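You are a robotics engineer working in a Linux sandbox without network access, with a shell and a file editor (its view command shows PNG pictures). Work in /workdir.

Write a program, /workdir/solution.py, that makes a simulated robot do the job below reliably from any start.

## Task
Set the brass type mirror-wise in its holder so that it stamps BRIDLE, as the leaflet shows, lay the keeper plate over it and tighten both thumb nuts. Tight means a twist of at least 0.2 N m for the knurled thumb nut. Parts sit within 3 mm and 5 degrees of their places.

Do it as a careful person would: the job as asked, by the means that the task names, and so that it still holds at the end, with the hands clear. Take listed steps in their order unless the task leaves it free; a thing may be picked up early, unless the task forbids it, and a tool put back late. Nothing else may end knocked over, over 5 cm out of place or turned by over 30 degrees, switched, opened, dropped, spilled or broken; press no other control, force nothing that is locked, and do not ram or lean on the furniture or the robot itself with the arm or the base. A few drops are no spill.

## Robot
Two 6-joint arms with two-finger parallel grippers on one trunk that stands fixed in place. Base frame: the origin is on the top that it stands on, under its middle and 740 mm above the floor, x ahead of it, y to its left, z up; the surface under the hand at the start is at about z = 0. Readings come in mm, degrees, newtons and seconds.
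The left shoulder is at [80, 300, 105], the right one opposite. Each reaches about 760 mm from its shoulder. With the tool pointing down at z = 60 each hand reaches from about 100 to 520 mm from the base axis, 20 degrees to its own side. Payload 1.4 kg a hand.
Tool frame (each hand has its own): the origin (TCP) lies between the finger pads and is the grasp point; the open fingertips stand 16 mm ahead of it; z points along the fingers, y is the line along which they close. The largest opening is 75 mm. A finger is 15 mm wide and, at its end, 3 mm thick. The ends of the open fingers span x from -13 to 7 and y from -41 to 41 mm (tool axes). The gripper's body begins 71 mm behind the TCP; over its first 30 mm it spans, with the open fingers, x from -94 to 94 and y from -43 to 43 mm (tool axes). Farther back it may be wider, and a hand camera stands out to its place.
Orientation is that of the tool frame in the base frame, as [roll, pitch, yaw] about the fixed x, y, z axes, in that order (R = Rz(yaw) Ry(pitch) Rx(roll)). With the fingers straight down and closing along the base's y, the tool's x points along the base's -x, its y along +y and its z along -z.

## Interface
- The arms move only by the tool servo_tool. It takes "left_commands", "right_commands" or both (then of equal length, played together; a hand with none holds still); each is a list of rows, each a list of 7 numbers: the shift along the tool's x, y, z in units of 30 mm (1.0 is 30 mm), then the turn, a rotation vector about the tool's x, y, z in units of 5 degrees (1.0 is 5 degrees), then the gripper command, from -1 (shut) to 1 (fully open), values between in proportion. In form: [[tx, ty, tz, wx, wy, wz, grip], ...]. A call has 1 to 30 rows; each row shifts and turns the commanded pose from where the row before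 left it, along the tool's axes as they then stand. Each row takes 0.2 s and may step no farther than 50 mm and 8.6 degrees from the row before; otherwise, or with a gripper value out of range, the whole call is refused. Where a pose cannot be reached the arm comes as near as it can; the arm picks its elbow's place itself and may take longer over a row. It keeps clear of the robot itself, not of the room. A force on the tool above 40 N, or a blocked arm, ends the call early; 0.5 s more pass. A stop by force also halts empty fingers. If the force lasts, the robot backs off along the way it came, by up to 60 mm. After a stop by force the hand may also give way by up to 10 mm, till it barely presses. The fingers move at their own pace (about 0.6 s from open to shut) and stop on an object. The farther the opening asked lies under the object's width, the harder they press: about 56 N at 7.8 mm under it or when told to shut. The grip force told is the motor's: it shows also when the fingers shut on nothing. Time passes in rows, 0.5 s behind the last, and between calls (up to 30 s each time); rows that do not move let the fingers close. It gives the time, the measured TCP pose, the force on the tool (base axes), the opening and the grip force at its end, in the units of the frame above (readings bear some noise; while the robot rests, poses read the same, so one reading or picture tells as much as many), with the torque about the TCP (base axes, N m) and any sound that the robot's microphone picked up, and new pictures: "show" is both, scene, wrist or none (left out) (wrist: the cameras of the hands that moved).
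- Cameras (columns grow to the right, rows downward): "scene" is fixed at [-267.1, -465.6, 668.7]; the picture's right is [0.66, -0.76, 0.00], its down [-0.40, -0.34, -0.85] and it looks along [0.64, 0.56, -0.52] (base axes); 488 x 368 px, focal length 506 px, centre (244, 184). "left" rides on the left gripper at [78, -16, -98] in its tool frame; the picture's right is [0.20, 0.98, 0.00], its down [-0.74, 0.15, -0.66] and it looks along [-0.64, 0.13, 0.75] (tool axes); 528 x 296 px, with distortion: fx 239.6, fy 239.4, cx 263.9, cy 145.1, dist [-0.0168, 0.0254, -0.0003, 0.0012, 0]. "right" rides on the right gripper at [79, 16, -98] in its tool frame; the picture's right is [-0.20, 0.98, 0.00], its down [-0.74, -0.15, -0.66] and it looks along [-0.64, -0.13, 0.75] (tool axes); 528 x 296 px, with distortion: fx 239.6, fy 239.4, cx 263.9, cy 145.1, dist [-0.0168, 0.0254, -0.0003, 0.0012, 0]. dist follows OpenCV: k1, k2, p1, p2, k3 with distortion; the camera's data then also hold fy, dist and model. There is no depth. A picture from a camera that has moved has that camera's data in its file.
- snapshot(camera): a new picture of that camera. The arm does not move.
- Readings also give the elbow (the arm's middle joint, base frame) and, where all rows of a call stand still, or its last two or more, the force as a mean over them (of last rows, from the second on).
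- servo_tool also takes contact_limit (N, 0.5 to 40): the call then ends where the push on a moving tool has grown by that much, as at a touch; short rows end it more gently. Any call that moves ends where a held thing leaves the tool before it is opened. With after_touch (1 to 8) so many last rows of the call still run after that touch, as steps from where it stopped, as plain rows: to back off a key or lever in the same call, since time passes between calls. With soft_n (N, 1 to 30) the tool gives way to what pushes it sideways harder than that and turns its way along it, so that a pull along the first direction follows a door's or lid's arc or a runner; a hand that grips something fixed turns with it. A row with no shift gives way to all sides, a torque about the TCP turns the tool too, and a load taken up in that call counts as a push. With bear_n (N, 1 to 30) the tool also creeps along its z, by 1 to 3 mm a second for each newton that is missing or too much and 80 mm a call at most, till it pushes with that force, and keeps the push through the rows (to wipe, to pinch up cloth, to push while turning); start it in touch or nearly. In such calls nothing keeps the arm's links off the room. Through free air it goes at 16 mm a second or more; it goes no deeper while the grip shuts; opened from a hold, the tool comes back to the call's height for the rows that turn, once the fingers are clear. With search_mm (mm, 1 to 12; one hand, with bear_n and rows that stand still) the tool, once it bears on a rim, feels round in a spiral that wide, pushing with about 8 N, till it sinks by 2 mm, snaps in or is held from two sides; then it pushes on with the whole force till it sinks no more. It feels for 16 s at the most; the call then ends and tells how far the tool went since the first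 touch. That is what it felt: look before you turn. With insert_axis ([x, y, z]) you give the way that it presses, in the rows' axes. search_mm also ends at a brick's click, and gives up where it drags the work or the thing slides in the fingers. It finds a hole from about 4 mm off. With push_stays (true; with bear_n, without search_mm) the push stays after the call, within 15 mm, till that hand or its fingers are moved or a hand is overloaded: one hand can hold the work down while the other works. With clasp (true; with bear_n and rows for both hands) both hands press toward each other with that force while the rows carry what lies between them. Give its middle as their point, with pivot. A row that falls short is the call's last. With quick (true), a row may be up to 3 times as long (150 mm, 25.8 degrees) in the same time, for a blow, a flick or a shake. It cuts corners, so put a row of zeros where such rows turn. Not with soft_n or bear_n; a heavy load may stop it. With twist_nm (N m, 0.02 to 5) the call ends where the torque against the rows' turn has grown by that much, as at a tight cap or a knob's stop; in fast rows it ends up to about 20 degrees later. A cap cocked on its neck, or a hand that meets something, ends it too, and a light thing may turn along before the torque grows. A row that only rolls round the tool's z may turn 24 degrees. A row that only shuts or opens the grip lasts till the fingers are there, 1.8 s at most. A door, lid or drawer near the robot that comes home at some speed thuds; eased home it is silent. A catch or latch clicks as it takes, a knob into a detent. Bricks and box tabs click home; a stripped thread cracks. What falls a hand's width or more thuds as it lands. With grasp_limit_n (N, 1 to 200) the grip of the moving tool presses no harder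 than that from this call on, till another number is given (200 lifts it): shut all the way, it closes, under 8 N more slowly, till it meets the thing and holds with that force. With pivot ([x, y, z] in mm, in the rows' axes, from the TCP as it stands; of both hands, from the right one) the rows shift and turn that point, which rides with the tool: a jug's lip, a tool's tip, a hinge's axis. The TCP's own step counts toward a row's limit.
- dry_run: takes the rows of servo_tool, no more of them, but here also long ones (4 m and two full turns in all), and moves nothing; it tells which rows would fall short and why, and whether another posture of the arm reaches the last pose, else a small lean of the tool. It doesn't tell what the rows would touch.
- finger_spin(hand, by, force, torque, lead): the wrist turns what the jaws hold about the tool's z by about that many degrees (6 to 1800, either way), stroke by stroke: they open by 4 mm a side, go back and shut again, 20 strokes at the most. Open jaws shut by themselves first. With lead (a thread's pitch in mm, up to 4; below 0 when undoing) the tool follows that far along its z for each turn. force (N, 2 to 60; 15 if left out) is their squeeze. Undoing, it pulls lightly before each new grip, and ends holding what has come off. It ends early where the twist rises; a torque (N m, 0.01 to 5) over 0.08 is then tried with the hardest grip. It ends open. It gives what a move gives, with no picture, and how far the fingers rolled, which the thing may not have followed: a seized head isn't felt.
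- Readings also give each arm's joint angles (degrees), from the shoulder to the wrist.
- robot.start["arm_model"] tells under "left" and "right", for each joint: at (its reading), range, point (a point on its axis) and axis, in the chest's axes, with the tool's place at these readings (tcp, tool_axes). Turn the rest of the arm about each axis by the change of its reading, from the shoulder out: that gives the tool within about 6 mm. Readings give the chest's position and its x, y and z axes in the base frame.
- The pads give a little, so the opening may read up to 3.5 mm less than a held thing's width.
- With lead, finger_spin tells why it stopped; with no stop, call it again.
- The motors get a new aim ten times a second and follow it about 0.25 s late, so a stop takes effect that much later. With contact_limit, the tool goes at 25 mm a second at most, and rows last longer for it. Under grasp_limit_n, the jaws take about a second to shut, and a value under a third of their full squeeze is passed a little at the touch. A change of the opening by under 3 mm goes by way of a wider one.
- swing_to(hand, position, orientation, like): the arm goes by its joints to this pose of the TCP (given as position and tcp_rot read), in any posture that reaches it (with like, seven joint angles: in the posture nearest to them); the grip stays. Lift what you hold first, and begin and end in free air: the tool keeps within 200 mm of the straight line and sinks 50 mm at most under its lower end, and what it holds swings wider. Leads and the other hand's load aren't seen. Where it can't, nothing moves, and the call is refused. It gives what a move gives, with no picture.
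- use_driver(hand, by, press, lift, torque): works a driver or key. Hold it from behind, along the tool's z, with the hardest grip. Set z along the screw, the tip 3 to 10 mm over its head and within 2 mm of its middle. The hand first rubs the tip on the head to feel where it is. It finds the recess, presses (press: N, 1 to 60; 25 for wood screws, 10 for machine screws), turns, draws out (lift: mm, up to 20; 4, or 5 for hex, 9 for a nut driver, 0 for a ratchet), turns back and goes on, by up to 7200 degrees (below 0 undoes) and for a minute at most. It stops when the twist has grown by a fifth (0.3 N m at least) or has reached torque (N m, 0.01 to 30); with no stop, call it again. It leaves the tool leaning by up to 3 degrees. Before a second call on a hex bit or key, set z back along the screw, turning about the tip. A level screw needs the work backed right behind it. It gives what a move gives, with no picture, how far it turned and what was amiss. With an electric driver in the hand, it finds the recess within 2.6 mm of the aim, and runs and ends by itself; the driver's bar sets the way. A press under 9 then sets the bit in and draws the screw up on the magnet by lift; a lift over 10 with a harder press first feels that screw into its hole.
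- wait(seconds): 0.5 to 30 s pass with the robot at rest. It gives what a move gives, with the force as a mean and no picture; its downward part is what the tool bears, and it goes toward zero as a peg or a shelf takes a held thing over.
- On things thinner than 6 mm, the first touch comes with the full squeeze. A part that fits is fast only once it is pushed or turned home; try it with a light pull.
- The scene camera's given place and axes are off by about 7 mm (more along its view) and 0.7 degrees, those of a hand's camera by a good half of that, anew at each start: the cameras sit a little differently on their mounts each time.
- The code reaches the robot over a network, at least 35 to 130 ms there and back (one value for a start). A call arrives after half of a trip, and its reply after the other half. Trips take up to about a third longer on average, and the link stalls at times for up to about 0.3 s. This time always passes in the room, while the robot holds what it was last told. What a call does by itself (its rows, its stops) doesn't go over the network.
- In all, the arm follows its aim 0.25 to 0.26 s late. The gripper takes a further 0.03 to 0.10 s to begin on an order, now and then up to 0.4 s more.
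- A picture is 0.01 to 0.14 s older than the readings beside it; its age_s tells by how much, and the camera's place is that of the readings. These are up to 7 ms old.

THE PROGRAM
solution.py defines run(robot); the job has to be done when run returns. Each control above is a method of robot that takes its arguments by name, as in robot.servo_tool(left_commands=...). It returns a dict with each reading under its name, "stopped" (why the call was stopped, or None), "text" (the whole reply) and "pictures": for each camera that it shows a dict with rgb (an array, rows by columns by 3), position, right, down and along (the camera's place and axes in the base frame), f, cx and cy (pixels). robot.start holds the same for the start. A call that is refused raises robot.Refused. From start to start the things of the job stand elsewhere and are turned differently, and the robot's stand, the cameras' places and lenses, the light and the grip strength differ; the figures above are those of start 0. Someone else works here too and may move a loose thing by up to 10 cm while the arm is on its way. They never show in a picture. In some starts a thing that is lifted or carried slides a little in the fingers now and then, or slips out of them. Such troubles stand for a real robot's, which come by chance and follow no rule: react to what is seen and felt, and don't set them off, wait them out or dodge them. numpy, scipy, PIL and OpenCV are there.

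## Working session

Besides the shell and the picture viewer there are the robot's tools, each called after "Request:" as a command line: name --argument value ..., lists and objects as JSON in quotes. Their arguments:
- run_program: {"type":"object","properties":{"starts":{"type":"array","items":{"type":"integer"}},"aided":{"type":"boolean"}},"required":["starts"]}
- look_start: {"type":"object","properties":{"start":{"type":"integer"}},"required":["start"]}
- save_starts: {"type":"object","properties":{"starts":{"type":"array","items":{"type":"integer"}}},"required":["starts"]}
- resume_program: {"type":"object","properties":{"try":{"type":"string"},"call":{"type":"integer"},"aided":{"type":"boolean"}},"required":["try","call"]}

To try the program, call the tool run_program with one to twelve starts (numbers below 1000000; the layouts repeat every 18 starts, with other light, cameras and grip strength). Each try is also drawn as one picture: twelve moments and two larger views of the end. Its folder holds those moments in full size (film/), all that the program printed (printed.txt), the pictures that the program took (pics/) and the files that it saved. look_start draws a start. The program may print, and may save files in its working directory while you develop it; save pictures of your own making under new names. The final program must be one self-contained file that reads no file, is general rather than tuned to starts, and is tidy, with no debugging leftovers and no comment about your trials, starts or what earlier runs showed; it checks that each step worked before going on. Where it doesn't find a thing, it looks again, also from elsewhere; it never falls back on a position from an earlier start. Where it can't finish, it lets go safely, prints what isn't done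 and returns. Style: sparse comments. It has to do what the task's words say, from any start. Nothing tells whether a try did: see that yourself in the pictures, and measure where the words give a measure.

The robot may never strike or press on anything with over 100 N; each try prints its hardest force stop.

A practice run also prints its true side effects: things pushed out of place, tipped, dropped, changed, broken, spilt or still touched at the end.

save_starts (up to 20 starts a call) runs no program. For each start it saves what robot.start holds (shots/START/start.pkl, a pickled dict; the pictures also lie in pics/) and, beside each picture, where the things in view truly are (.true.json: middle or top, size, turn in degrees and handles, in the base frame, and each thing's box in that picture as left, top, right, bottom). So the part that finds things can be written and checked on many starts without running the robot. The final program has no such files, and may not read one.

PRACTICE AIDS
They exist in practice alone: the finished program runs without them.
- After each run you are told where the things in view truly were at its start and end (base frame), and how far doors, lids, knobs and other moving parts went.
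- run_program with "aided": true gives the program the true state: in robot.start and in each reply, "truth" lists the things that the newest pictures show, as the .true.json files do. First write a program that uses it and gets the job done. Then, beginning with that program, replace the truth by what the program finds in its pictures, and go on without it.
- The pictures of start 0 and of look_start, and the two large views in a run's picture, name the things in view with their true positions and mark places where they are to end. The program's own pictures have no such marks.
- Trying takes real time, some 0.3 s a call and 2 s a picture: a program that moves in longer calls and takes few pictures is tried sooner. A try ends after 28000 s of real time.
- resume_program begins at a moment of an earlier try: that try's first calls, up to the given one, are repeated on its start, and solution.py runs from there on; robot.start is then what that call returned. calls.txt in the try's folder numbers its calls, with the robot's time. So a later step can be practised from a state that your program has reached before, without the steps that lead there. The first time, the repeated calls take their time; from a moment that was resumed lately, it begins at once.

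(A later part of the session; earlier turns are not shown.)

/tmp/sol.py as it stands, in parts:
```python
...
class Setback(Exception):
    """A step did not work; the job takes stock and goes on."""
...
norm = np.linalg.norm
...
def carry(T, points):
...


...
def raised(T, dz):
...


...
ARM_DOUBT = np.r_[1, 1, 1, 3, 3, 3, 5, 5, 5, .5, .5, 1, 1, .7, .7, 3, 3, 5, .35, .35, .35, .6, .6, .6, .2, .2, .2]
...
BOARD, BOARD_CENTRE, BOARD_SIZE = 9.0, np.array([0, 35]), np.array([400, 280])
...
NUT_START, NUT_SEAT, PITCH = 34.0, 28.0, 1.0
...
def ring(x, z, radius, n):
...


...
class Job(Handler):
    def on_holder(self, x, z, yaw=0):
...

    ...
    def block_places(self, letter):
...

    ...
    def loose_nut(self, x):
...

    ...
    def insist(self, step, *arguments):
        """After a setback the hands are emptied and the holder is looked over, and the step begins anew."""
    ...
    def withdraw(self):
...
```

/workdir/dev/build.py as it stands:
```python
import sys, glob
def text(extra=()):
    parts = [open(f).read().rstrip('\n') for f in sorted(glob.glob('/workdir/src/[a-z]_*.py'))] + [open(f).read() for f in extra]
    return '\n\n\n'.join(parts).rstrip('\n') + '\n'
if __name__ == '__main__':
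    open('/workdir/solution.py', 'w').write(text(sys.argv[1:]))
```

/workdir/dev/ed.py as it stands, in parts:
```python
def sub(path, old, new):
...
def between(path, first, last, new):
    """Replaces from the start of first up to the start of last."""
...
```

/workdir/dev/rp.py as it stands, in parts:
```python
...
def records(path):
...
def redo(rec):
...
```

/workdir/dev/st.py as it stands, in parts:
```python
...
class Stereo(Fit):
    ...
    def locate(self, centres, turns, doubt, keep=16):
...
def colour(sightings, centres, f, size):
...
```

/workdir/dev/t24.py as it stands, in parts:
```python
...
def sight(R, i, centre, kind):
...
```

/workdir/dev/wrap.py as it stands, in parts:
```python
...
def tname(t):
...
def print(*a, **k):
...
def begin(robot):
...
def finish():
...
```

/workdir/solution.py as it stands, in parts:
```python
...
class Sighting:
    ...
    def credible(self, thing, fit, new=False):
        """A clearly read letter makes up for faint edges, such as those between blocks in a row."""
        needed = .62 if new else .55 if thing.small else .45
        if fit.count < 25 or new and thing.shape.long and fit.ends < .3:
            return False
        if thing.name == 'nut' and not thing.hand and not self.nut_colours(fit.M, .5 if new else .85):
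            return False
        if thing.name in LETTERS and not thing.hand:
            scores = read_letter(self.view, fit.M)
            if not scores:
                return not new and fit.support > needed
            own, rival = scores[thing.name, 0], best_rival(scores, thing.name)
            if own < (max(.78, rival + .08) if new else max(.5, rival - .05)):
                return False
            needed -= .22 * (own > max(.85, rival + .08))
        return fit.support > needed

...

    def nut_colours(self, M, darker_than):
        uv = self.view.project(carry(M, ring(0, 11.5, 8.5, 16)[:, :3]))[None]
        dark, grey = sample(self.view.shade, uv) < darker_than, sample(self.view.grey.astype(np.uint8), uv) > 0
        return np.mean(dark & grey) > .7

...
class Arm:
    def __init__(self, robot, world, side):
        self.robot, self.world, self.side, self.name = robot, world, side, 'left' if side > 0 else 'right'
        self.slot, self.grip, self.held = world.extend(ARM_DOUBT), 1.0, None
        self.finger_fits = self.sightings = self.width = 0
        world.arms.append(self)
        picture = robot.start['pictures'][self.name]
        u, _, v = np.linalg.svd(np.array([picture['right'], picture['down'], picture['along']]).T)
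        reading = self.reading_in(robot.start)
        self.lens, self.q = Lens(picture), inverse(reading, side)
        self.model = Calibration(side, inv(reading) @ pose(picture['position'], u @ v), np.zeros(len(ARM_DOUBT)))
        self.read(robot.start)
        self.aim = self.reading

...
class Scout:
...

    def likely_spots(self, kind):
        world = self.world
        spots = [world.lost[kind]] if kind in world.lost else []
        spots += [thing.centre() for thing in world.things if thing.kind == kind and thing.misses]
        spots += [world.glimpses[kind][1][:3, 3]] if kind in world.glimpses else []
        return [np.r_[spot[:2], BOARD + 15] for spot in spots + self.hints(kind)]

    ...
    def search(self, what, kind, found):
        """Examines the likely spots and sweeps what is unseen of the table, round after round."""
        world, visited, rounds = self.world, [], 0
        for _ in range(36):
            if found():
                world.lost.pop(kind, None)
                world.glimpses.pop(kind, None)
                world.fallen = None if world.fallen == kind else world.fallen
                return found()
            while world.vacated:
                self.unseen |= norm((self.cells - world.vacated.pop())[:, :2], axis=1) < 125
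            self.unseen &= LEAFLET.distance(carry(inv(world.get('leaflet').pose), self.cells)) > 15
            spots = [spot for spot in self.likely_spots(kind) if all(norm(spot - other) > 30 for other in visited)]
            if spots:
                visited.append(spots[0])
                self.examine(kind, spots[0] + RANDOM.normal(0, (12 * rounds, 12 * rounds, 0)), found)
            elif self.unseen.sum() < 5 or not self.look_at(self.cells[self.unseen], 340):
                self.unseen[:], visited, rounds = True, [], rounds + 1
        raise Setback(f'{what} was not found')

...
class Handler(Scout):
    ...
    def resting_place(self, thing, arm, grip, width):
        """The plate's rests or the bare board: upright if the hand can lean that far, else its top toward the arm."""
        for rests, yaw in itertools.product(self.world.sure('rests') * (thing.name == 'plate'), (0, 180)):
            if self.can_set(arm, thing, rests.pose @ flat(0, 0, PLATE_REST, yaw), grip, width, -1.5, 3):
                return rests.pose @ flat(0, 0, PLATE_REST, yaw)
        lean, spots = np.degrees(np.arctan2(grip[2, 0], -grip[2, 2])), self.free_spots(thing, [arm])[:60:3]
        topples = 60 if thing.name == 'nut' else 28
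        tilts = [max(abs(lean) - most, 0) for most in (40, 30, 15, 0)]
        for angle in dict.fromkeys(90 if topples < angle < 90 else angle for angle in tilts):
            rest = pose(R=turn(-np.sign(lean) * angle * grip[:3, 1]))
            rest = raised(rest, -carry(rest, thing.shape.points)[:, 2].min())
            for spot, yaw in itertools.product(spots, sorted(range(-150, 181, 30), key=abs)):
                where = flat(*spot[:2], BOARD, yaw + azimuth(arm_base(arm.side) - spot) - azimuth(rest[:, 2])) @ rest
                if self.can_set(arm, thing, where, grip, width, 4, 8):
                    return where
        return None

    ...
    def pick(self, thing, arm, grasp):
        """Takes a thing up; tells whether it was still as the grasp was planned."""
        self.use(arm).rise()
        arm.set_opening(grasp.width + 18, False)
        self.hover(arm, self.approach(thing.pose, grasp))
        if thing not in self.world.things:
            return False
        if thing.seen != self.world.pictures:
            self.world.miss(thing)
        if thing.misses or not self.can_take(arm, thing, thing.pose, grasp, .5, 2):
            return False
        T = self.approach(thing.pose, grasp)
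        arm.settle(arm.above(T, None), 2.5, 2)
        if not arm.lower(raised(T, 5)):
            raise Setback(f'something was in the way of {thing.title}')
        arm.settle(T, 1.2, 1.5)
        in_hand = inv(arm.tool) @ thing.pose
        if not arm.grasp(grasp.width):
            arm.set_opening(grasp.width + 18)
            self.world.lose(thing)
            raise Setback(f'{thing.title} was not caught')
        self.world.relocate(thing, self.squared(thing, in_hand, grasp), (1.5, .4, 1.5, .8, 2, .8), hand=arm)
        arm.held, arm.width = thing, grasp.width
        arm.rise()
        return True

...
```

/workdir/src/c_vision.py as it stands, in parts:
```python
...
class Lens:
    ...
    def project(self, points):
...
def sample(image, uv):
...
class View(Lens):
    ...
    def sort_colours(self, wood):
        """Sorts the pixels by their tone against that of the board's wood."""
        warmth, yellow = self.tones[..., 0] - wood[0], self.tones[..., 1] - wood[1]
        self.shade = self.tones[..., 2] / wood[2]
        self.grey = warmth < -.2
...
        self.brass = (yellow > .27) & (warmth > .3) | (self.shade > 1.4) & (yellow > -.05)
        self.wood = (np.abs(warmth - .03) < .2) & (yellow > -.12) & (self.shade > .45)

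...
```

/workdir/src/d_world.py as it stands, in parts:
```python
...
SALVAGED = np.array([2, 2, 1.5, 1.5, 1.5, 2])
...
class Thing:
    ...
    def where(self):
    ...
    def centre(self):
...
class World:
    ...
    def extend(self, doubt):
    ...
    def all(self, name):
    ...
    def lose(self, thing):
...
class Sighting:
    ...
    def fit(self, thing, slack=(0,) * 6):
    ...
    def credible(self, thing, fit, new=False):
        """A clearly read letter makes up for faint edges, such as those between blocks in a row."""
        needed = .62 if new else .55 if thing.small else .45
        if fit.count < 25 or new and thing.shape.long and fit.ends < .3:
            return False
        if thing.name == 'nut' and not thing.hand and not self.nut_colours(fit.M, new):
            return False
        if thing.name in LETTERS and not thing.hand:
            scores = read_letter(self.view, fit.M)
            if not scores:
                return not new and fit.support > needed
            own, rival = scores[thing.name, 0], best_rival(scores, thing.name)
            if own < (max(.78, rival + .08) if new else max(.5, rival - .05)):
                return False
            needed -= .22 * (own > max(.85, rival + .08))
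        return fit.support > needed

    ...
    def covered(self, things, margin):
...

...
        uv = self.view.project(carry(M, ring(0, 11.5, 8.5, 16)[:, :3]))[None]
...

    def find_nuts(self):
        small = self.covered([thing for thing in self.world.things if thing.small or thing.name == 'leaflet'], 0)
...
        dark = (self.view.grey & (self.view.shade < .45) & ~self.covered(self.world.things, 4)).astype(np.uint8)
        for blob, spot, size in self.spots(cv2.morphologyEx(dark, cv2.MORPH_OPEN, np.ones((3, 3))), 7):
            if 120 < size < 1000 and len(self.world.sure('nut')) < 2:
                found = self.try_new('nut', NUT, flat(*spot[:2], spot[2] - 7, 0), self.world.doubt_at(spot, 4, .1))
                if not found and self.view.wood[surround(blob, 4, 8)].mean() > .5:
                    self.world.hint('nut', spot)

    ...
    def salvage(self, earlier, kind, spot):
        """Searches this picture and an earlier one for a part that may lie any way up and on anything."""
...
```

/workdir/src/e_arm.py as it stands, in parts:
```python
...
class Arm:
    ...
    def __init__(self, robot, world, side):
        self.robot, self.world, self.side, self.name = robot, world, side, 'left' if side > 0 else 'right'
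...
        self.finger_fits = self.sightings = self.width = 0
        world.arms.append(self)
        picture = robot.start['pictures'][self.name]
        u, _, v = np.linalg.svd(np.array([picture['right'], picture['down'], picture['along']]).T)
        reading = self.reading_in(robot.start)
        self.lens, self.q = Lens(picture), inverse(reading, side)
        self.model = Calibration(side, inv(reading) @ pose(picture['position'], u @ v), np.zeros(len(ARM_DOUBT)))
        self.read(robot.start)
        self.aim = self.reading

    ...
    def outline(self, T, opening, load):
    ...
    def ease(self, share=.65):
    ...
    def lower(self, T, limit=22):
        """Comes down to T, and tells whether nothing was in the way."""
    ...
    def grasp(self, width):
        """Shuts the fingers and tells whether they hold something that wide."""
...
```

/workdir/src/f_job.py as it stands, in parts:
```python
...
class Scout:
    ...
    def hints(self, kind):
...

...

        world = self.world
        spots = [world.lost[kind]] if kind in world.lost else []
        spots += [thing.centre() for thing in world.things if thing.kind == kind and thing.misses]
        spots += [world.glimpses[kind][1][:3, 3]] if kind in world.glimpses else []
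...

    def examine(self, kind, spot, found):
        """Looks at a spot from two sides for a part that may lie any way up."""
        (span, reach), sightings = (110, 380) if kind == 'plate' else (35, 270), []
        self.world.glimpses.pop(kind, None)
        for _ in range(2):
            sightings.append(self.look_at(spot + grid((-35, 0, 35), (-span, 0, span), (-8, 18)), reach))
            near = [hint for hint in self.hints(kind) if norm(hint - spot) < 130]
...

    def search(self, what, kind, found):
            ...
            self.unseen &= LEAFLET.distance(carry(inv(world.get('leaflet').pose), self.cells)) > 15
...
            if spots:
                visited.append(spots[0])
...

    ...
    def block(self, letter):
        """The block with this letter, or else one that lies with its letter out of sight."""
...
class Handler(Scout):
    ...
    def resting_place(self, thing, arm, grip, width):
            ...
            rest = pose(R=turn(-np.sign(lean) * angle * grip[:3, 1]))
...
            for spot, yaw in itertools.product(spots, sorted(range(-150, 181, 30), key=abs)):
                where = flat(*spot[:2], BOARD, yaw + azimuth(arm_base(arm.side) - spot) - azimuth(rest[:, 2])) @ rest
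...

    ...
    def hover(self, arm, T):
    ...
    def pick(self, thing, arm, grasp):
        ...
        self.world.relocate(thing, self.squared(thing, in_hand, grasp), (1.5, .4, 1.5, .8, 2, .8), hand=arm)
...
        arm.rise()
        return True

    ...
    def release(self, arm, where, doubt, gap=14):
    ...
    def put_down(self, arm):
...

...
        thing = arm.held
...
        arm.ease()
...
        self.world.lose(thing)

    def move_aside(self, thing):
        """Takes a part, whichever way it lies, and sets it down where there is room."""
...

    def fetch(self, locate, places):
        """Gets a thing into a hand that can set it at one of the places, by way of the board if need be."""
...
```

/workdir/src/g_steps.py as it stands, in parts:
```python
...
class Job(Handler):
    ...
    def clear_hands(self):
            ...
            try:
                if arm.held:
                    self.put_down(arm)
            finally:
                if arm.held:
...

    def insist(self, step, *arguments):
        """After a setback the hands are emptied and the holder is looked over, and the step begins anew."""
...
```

```bash
cd /workdir; python3 - <<'E'
import sys; sys.path.insert(0,'dev')
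from ed import *
sub('c_vision.py', "        self.grey = warmth < -.2\n", """        self.grey = warmth < -.2
        self.black = self.grey & (self.shade < .85) | (warmth < -.05) & (self.shade < .32)
""")
between('d_world.py', "    def nut_colours(self, M, darker_than):", "        dark = (self.view.grey", '''    def nut_colours(self, M, new):
        """A nut is dark from every side, but its gloss may take on the colour of the wood."""
        uv = self.view.project(carry(M, ring(0, 11.5, 8.5, 16)[:, :3]))[None]
        dark = self.view.shade < .5 if new else (self.view.shade < .5) | self.view.black
        return sample(dark.astype(np.float32), uv).mean() > .7

    def find_nuts(self):
        small = self.covered([thing for thing in self.world.things if thing.small or thing.name == 'leaflet'], 0)
        self.colour['nut'], self.colour['plate'] = self.view.black & ~small, self.view.grey
''')
sub('d_world.py', "self.nut_colours(fit.M, .5 if new else .85)", "self.nut_colours(fit.M, new)")

between('f_job.py', "    def likely_spots(self, kind):", "    def examine(", '''    def likely_spots(self, kind, visited):
        """Where to look next: once wherever such a part was last, and twice where something like it shows."""
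        def due(spots, times):
            return [spot for spot in spots if sum(norm((spot - other)[:2]) < 30 for other in visited) < times]

        world = self.world
        spots = [world.lost[kind]] if kind in world.lost else []
        spots += [thing.centre() for thing in world.things if thing.kind == kind and thing.misses]
        spots += [world.glimpses[kind][1][:3, 3]] if kind in world.glimpses else []
        return [np.r_[spot[:2], BOARD + 15] for spot in due(spots + self.hints(kind), 1) + due(self.hints(kind), 2)]

''')
sub('f_job.py', "            spots = [spot for spot in self.likely_spots(kind) if all(norm(spot - other) > 30 for other in visited)]\n",
    "            spots = self.likely_spots(kind, visited)\n")
sub('f_job.py', """            rest = raised(rest, -carry(rest, thing.shape.points)[:, 2].min())
""", """            foot, tips = carry(rest, thing.shape.points)[:, 2].min(), arm.outline(rest @ grip, width + 14, None)
            rest = raised(rest, np.clip(2.5 - tips[:, 2].min(), -foot, 3 - foot))
""")
sub('f_job.py', "        arm.held, arm.width = thing, grasp.width\n", "        arm.held, arm.width, arm.source = thing, grasp.width, arm.tool\n")
sub('f_job.py', "    def move_aside(self, thing):", '''    def put_back(self, arm):
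        """Lets the held part go where it was taken up."""
        thing = arm.held
        self.hover(arm, arm.source)
        arm.lower(arm.source, 14)
        arm.ease()
        self.release(arm, thing.where(), SALVAGED)
        self.world.lose(thing)

    def move_aside(self, thing):''')
sub('e_arm.py', "        self.slot, self.grip, self.held = world.extend(ARM_DOUBT), 1.0, None\n",
    "        self.slot, self.grip, self.held, self.source = world.extend(ARM_DOUBT), 1.0, None, None\n")
sub('g_steps.py', """            if arm.held:
                self.put_down(arm)
""", """            try:
                if arm.held:
                    self.put_down(arm)
            finally:
                if arm.held:
                    self.put_back(arm)
""")
E
cd dev; python3 t43.py 114 | grep -v '^   0' | cut -c1-170; python3 t44.py | tail -23 | head -6
cat > t49.py <<'E'
"""Replays each logged salvage."""
from rp import *
import re
for run in sys.argv[1:]:
    R = records(f'/workdir/runs/{run}/sight.pkl'); out = []
    for line in open(f'/workdir/runs/{run}/log.txt'):
        m = re.match(r'\[(\d+)\] salvage (\w+) \[(.*)\]', line)
        if not m: continue
        i = next(k for k, r in enumerate(R) if r[0] == int(m[1])); spot = np.array(m[3].split(), float); kind = m[2]
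        if not any((kind == 'block' and 'letter' in t['name'] or tname(t) == kind) and norm(np.array(t['centre'][:2]) - spot[:2]) < 45 for t in R[i][4]): continue
        A, B = redo(R[i - 1]), redo(R[i]); before = list(B.world.things); B.salvage(A, kind, spot)
        new = [t for t in B.world.things if t not in before]
        out.append(f"{m[1]}:{kind}:" + (f"{new[0].name}@{min(norm(new[0].centre() - t['centre']) for t in R[i][4]):.0f}" if new else 'NONE'))
    print(run, *out, flush=True)
E
timeout 400 python3 t49.py 025_start4084 025_start4103 025_start4027
```

```text
267 269 hints [('block', array([165.3 ,  15.42,  24.  ]))] [('block', array([167.43,  16.29,  24.  ]))]
shares 0.6519803
  -> [('block', array([163.33,  14.19,  20.29]))]
356 358 hints [('block', array([167.52,  18.4 ,  24.  ]))] [('block', array([164.08,  13.64,  24.  ]))]
shares 0.5896279
  -> [('block', array([163.19,  16.51,  19.77]))]
374 376 hints [('block', array([166.51,  13.52,  24.  ]))] [('block', array([162.03,  16.19,  24.  ]))]
shares 0.74914676
  -> [('block', array([162.42,  14.23,  18.96]))]
395 397 hints [('block', array([180.55,  16.87,  24.  ]))] [('block', array([183.49,  15.69,  24.  ]))]
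shares 0.7141675
  -> [('block', array([177.94,  15.54,  20.58]))]
411 413 hints [('block', array([177.65,  52.73,  24.  ]))] [('block', array([183.31,  54.76,  24.  ]))]
shares 0.65024185
  -> [('block', array([177.34,  49.89,  17.85]))]
left 32 cost 92 70 70 [9.4  0.   9.42] [10.17  0.    9.42] off 6 90 90
left 32 cost 103 77 77 [9.74 0.   8.25] [9.91 0.   8.25] off 1 90 90
left 32 cost 104 70 70 [12.4   0.    9.41] [12.4   0.    9.41] off 6 90 90
left 32 cost 113 84 84 [9.95 0.   7.05] [9.95 0.   7.05] off 8 90 90
right 32 cost 113 84 84 [9.95 0.   7.05] [9.95 0.   7.05] off 8 90 90
left 32 cost 113 -84 -84 [ 9.95 -0.    7.05] [ 9.95 -0.    7.05] off 179 90 90
025_start4084 231:nut:nut@1 276:nut:nut@2 287:nut:nut@1 326:nut:nut@1 339:nut:nut@3 383:nut:nut@2 429:nut:nut@2 441:nut:nut@2 449:nut:nut@2 461:nut:nut@2 481:nut:nut@2 525:nut:nut@2 538:nut:nut@2 586:nut:nut@3 598:nut:nut@3
025_start4103
025_start4027 229:plate:plate@2
```

```bash
cd /workdir; python3 - <<'E'
import sys; sys.path.insert(0,'dev')
from ed import *
sub('f_job.py', "-foot, 3 - foot))", "-foot, 3 * (angle > 2) - foot))")
E
cd dev; (timeout 500 python3 t46.py 2 025_start4084 025_start4103 022_start212 020_start110 '019_start11*' > /tmp/a.txt 2>&1 &) ; sleep 3; timeout 500 python3 t46.py 3 '022_start20*' '022_start1*' 020_start111 020_start105 019_start106 020_start115 > /tmp/b.txt 2>&1; sleep 45; tail -n 9 /tmp/a.txt /tmp/b.txt | cut -c1-150
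cat > x11.py <<'E'
def run(robot):
    robot = begin(robot); job = Job(robot); job.insist(job.survey)
    def step(locate, places):
        if not done:
            done.append(1); job.fetch(locate, places); job.resting_place = lambda *a: None
            raise Setback('test')
        del job.resting_place
        t = locate(); print('found', t.name, t.centre(), [a.held for a in job.arms])
    done = []; job.insist(step, lambda: job.block('R'), lambda: job.block_places('R'))
    done = []; job.insist(step, lambda: job.loose_nut(100), lambda: [job.on_holder(100, NUT_START, y) for y in range(0, 360, 15)])
    job.withdraw(); finish()
E
cd ..; python3 dev/build.py dev/wrap.py dev/x11.py
```

```text
==> /tmp/a.txt <==
019_start112 33 lost {'nut'} miss ['nut'] ['nut'] false 0 []
019_start116 65 lost {'B'} miss ['nut'] [] false 1 []
019_start117 33 lost {'I'} miss [] [] false 0 []
019_start117 53 lost {'R'} miss [] [] false 0 []

==> /tmp/b.txt <==
{'old seen': 1840, 'old missed': 10, 'old false': 8, 'new seen': 1860, 'new missed': 4, 'new false': 2, 'n': 357}
```

Request:
run_program --starts '[4103]' --aided true

```text
start 4103: the program ran to its end; ended at 108 s after 57 calls; force stops 0; side effects: none; picture: runs/026_start4103/film.png
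truly, at the start (base frame, mm): brass letter b block middle [292.0, 95.0, 26.0], turned 23.0 degrees; brass letter r block middle [424.0, 234.0, 26.0], turned -74.0 degrees; brass letter i block middle [305.0, 35.0, 26.0], turned -47.0 degrees; brass letter d block middle [439.0, 441.0, 26.0], turned 129.0 degrees; brass letter l block middle [447.0, -108.0, 26.0], turned -65.0 degrees; brass letter e block middle [152.0, 175.0, 26.0], turned 39.0 degrees; slotted keeper plate middle [235.0, 185.0, 23.0], turned -90.0 degrees; knurled thumb nut middle [335.0, 328.0, 15.0], turned 11.0 degrees; knurled thumb nut middle [337.0, -251.0, 15.0], turned 175.0 degrees; brass letter t block middle [360.0, 370.0, 26.0], turned -97.0 degrees; steel type holder middle [365.0, 135.0, 28.0], turned -90.0 degrees; brass type work board middle [400.0, 135.0, 10.0], turned -90.0 degrees; brass type leaflet middle [579.0, 135.0, 142.0], turned -90.0 degrees; brass letter p block middle [220.0, 440.0, 26.0], turned -95.0 degrees; coiled belt strap middle [647.0, 276.0, 446.0], turned -113.0 degrees; coiled belt strap middle [647.0, 182.0, 443.0], turned -46.0 degrees
truly, at the end (base frame, mm): brass letter b block middle [292.0, 95.0, 26.0], turned 23.0 degrees; brass letter r block middle [424.0, 233.0, 26.0], turned -74.0 degrees; brass letter i block middle [305.0, 35.0, 26.0], turned -47.0 degrees; brass letter d block middle [439.0, 441.0, 26.0], turned 129.0 degrees; brass letter l block middle [447.0, -108.0, 26.0], turned -65.0 degrees; brass letter e block middle [152.0, 175.0, 26.0], turned 39.0 degrees; slotted keeper plate middle [235.0, 185.0, 23.0], turned -90.0 degrees; knurled thumb nut middle [335.0, 328.0, 15.0], turned 11.0 degrees; knurled thumb nut middle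 [337.0, -250.0, 15.0], turned 177.0 degrees; brass letter p block middle [220.0, 440.0, 26.0], turned -95.0 degrees; brass letter t block middle [360.0, 370.0, 26.0], turned -97.0 degrees; brass letter h block middle [220.0, -170.0, 26.0], turned -84.0 degrees; steel type holder middle [365.0, 135.0, 28.0], turned -90.0 degrees; brass type work board middle [400.0, 135.0, 10.0], turned -90.0 degrees; brass type leaflet middle [579.0, 135.0, 142.0], turned -90.0 degrees
[29] Setback: test.
[35] Setback: there is no room to set the R block down.
[37] found R [426.67 230.7   25.87] [None, None]
[46] Setback: test.
[52] Setback: there is no room to set the nut down.
[56] found nut [ 338.54 -251.07   15.2 ] [None, None]
[57] calls 57 real 100s of which robot 89s
```

```bash
cd /workdir; tail -n 1 /tmp/a.txt; python3 dev/build.py dev/wrap.py dev/x9.py
```

```text
{'old seen': 2341, 'old missed': 15, 'old false': 41, 'new seen': 2371, 'new missed': 3, 'new false': 8, 'n': 521}
```

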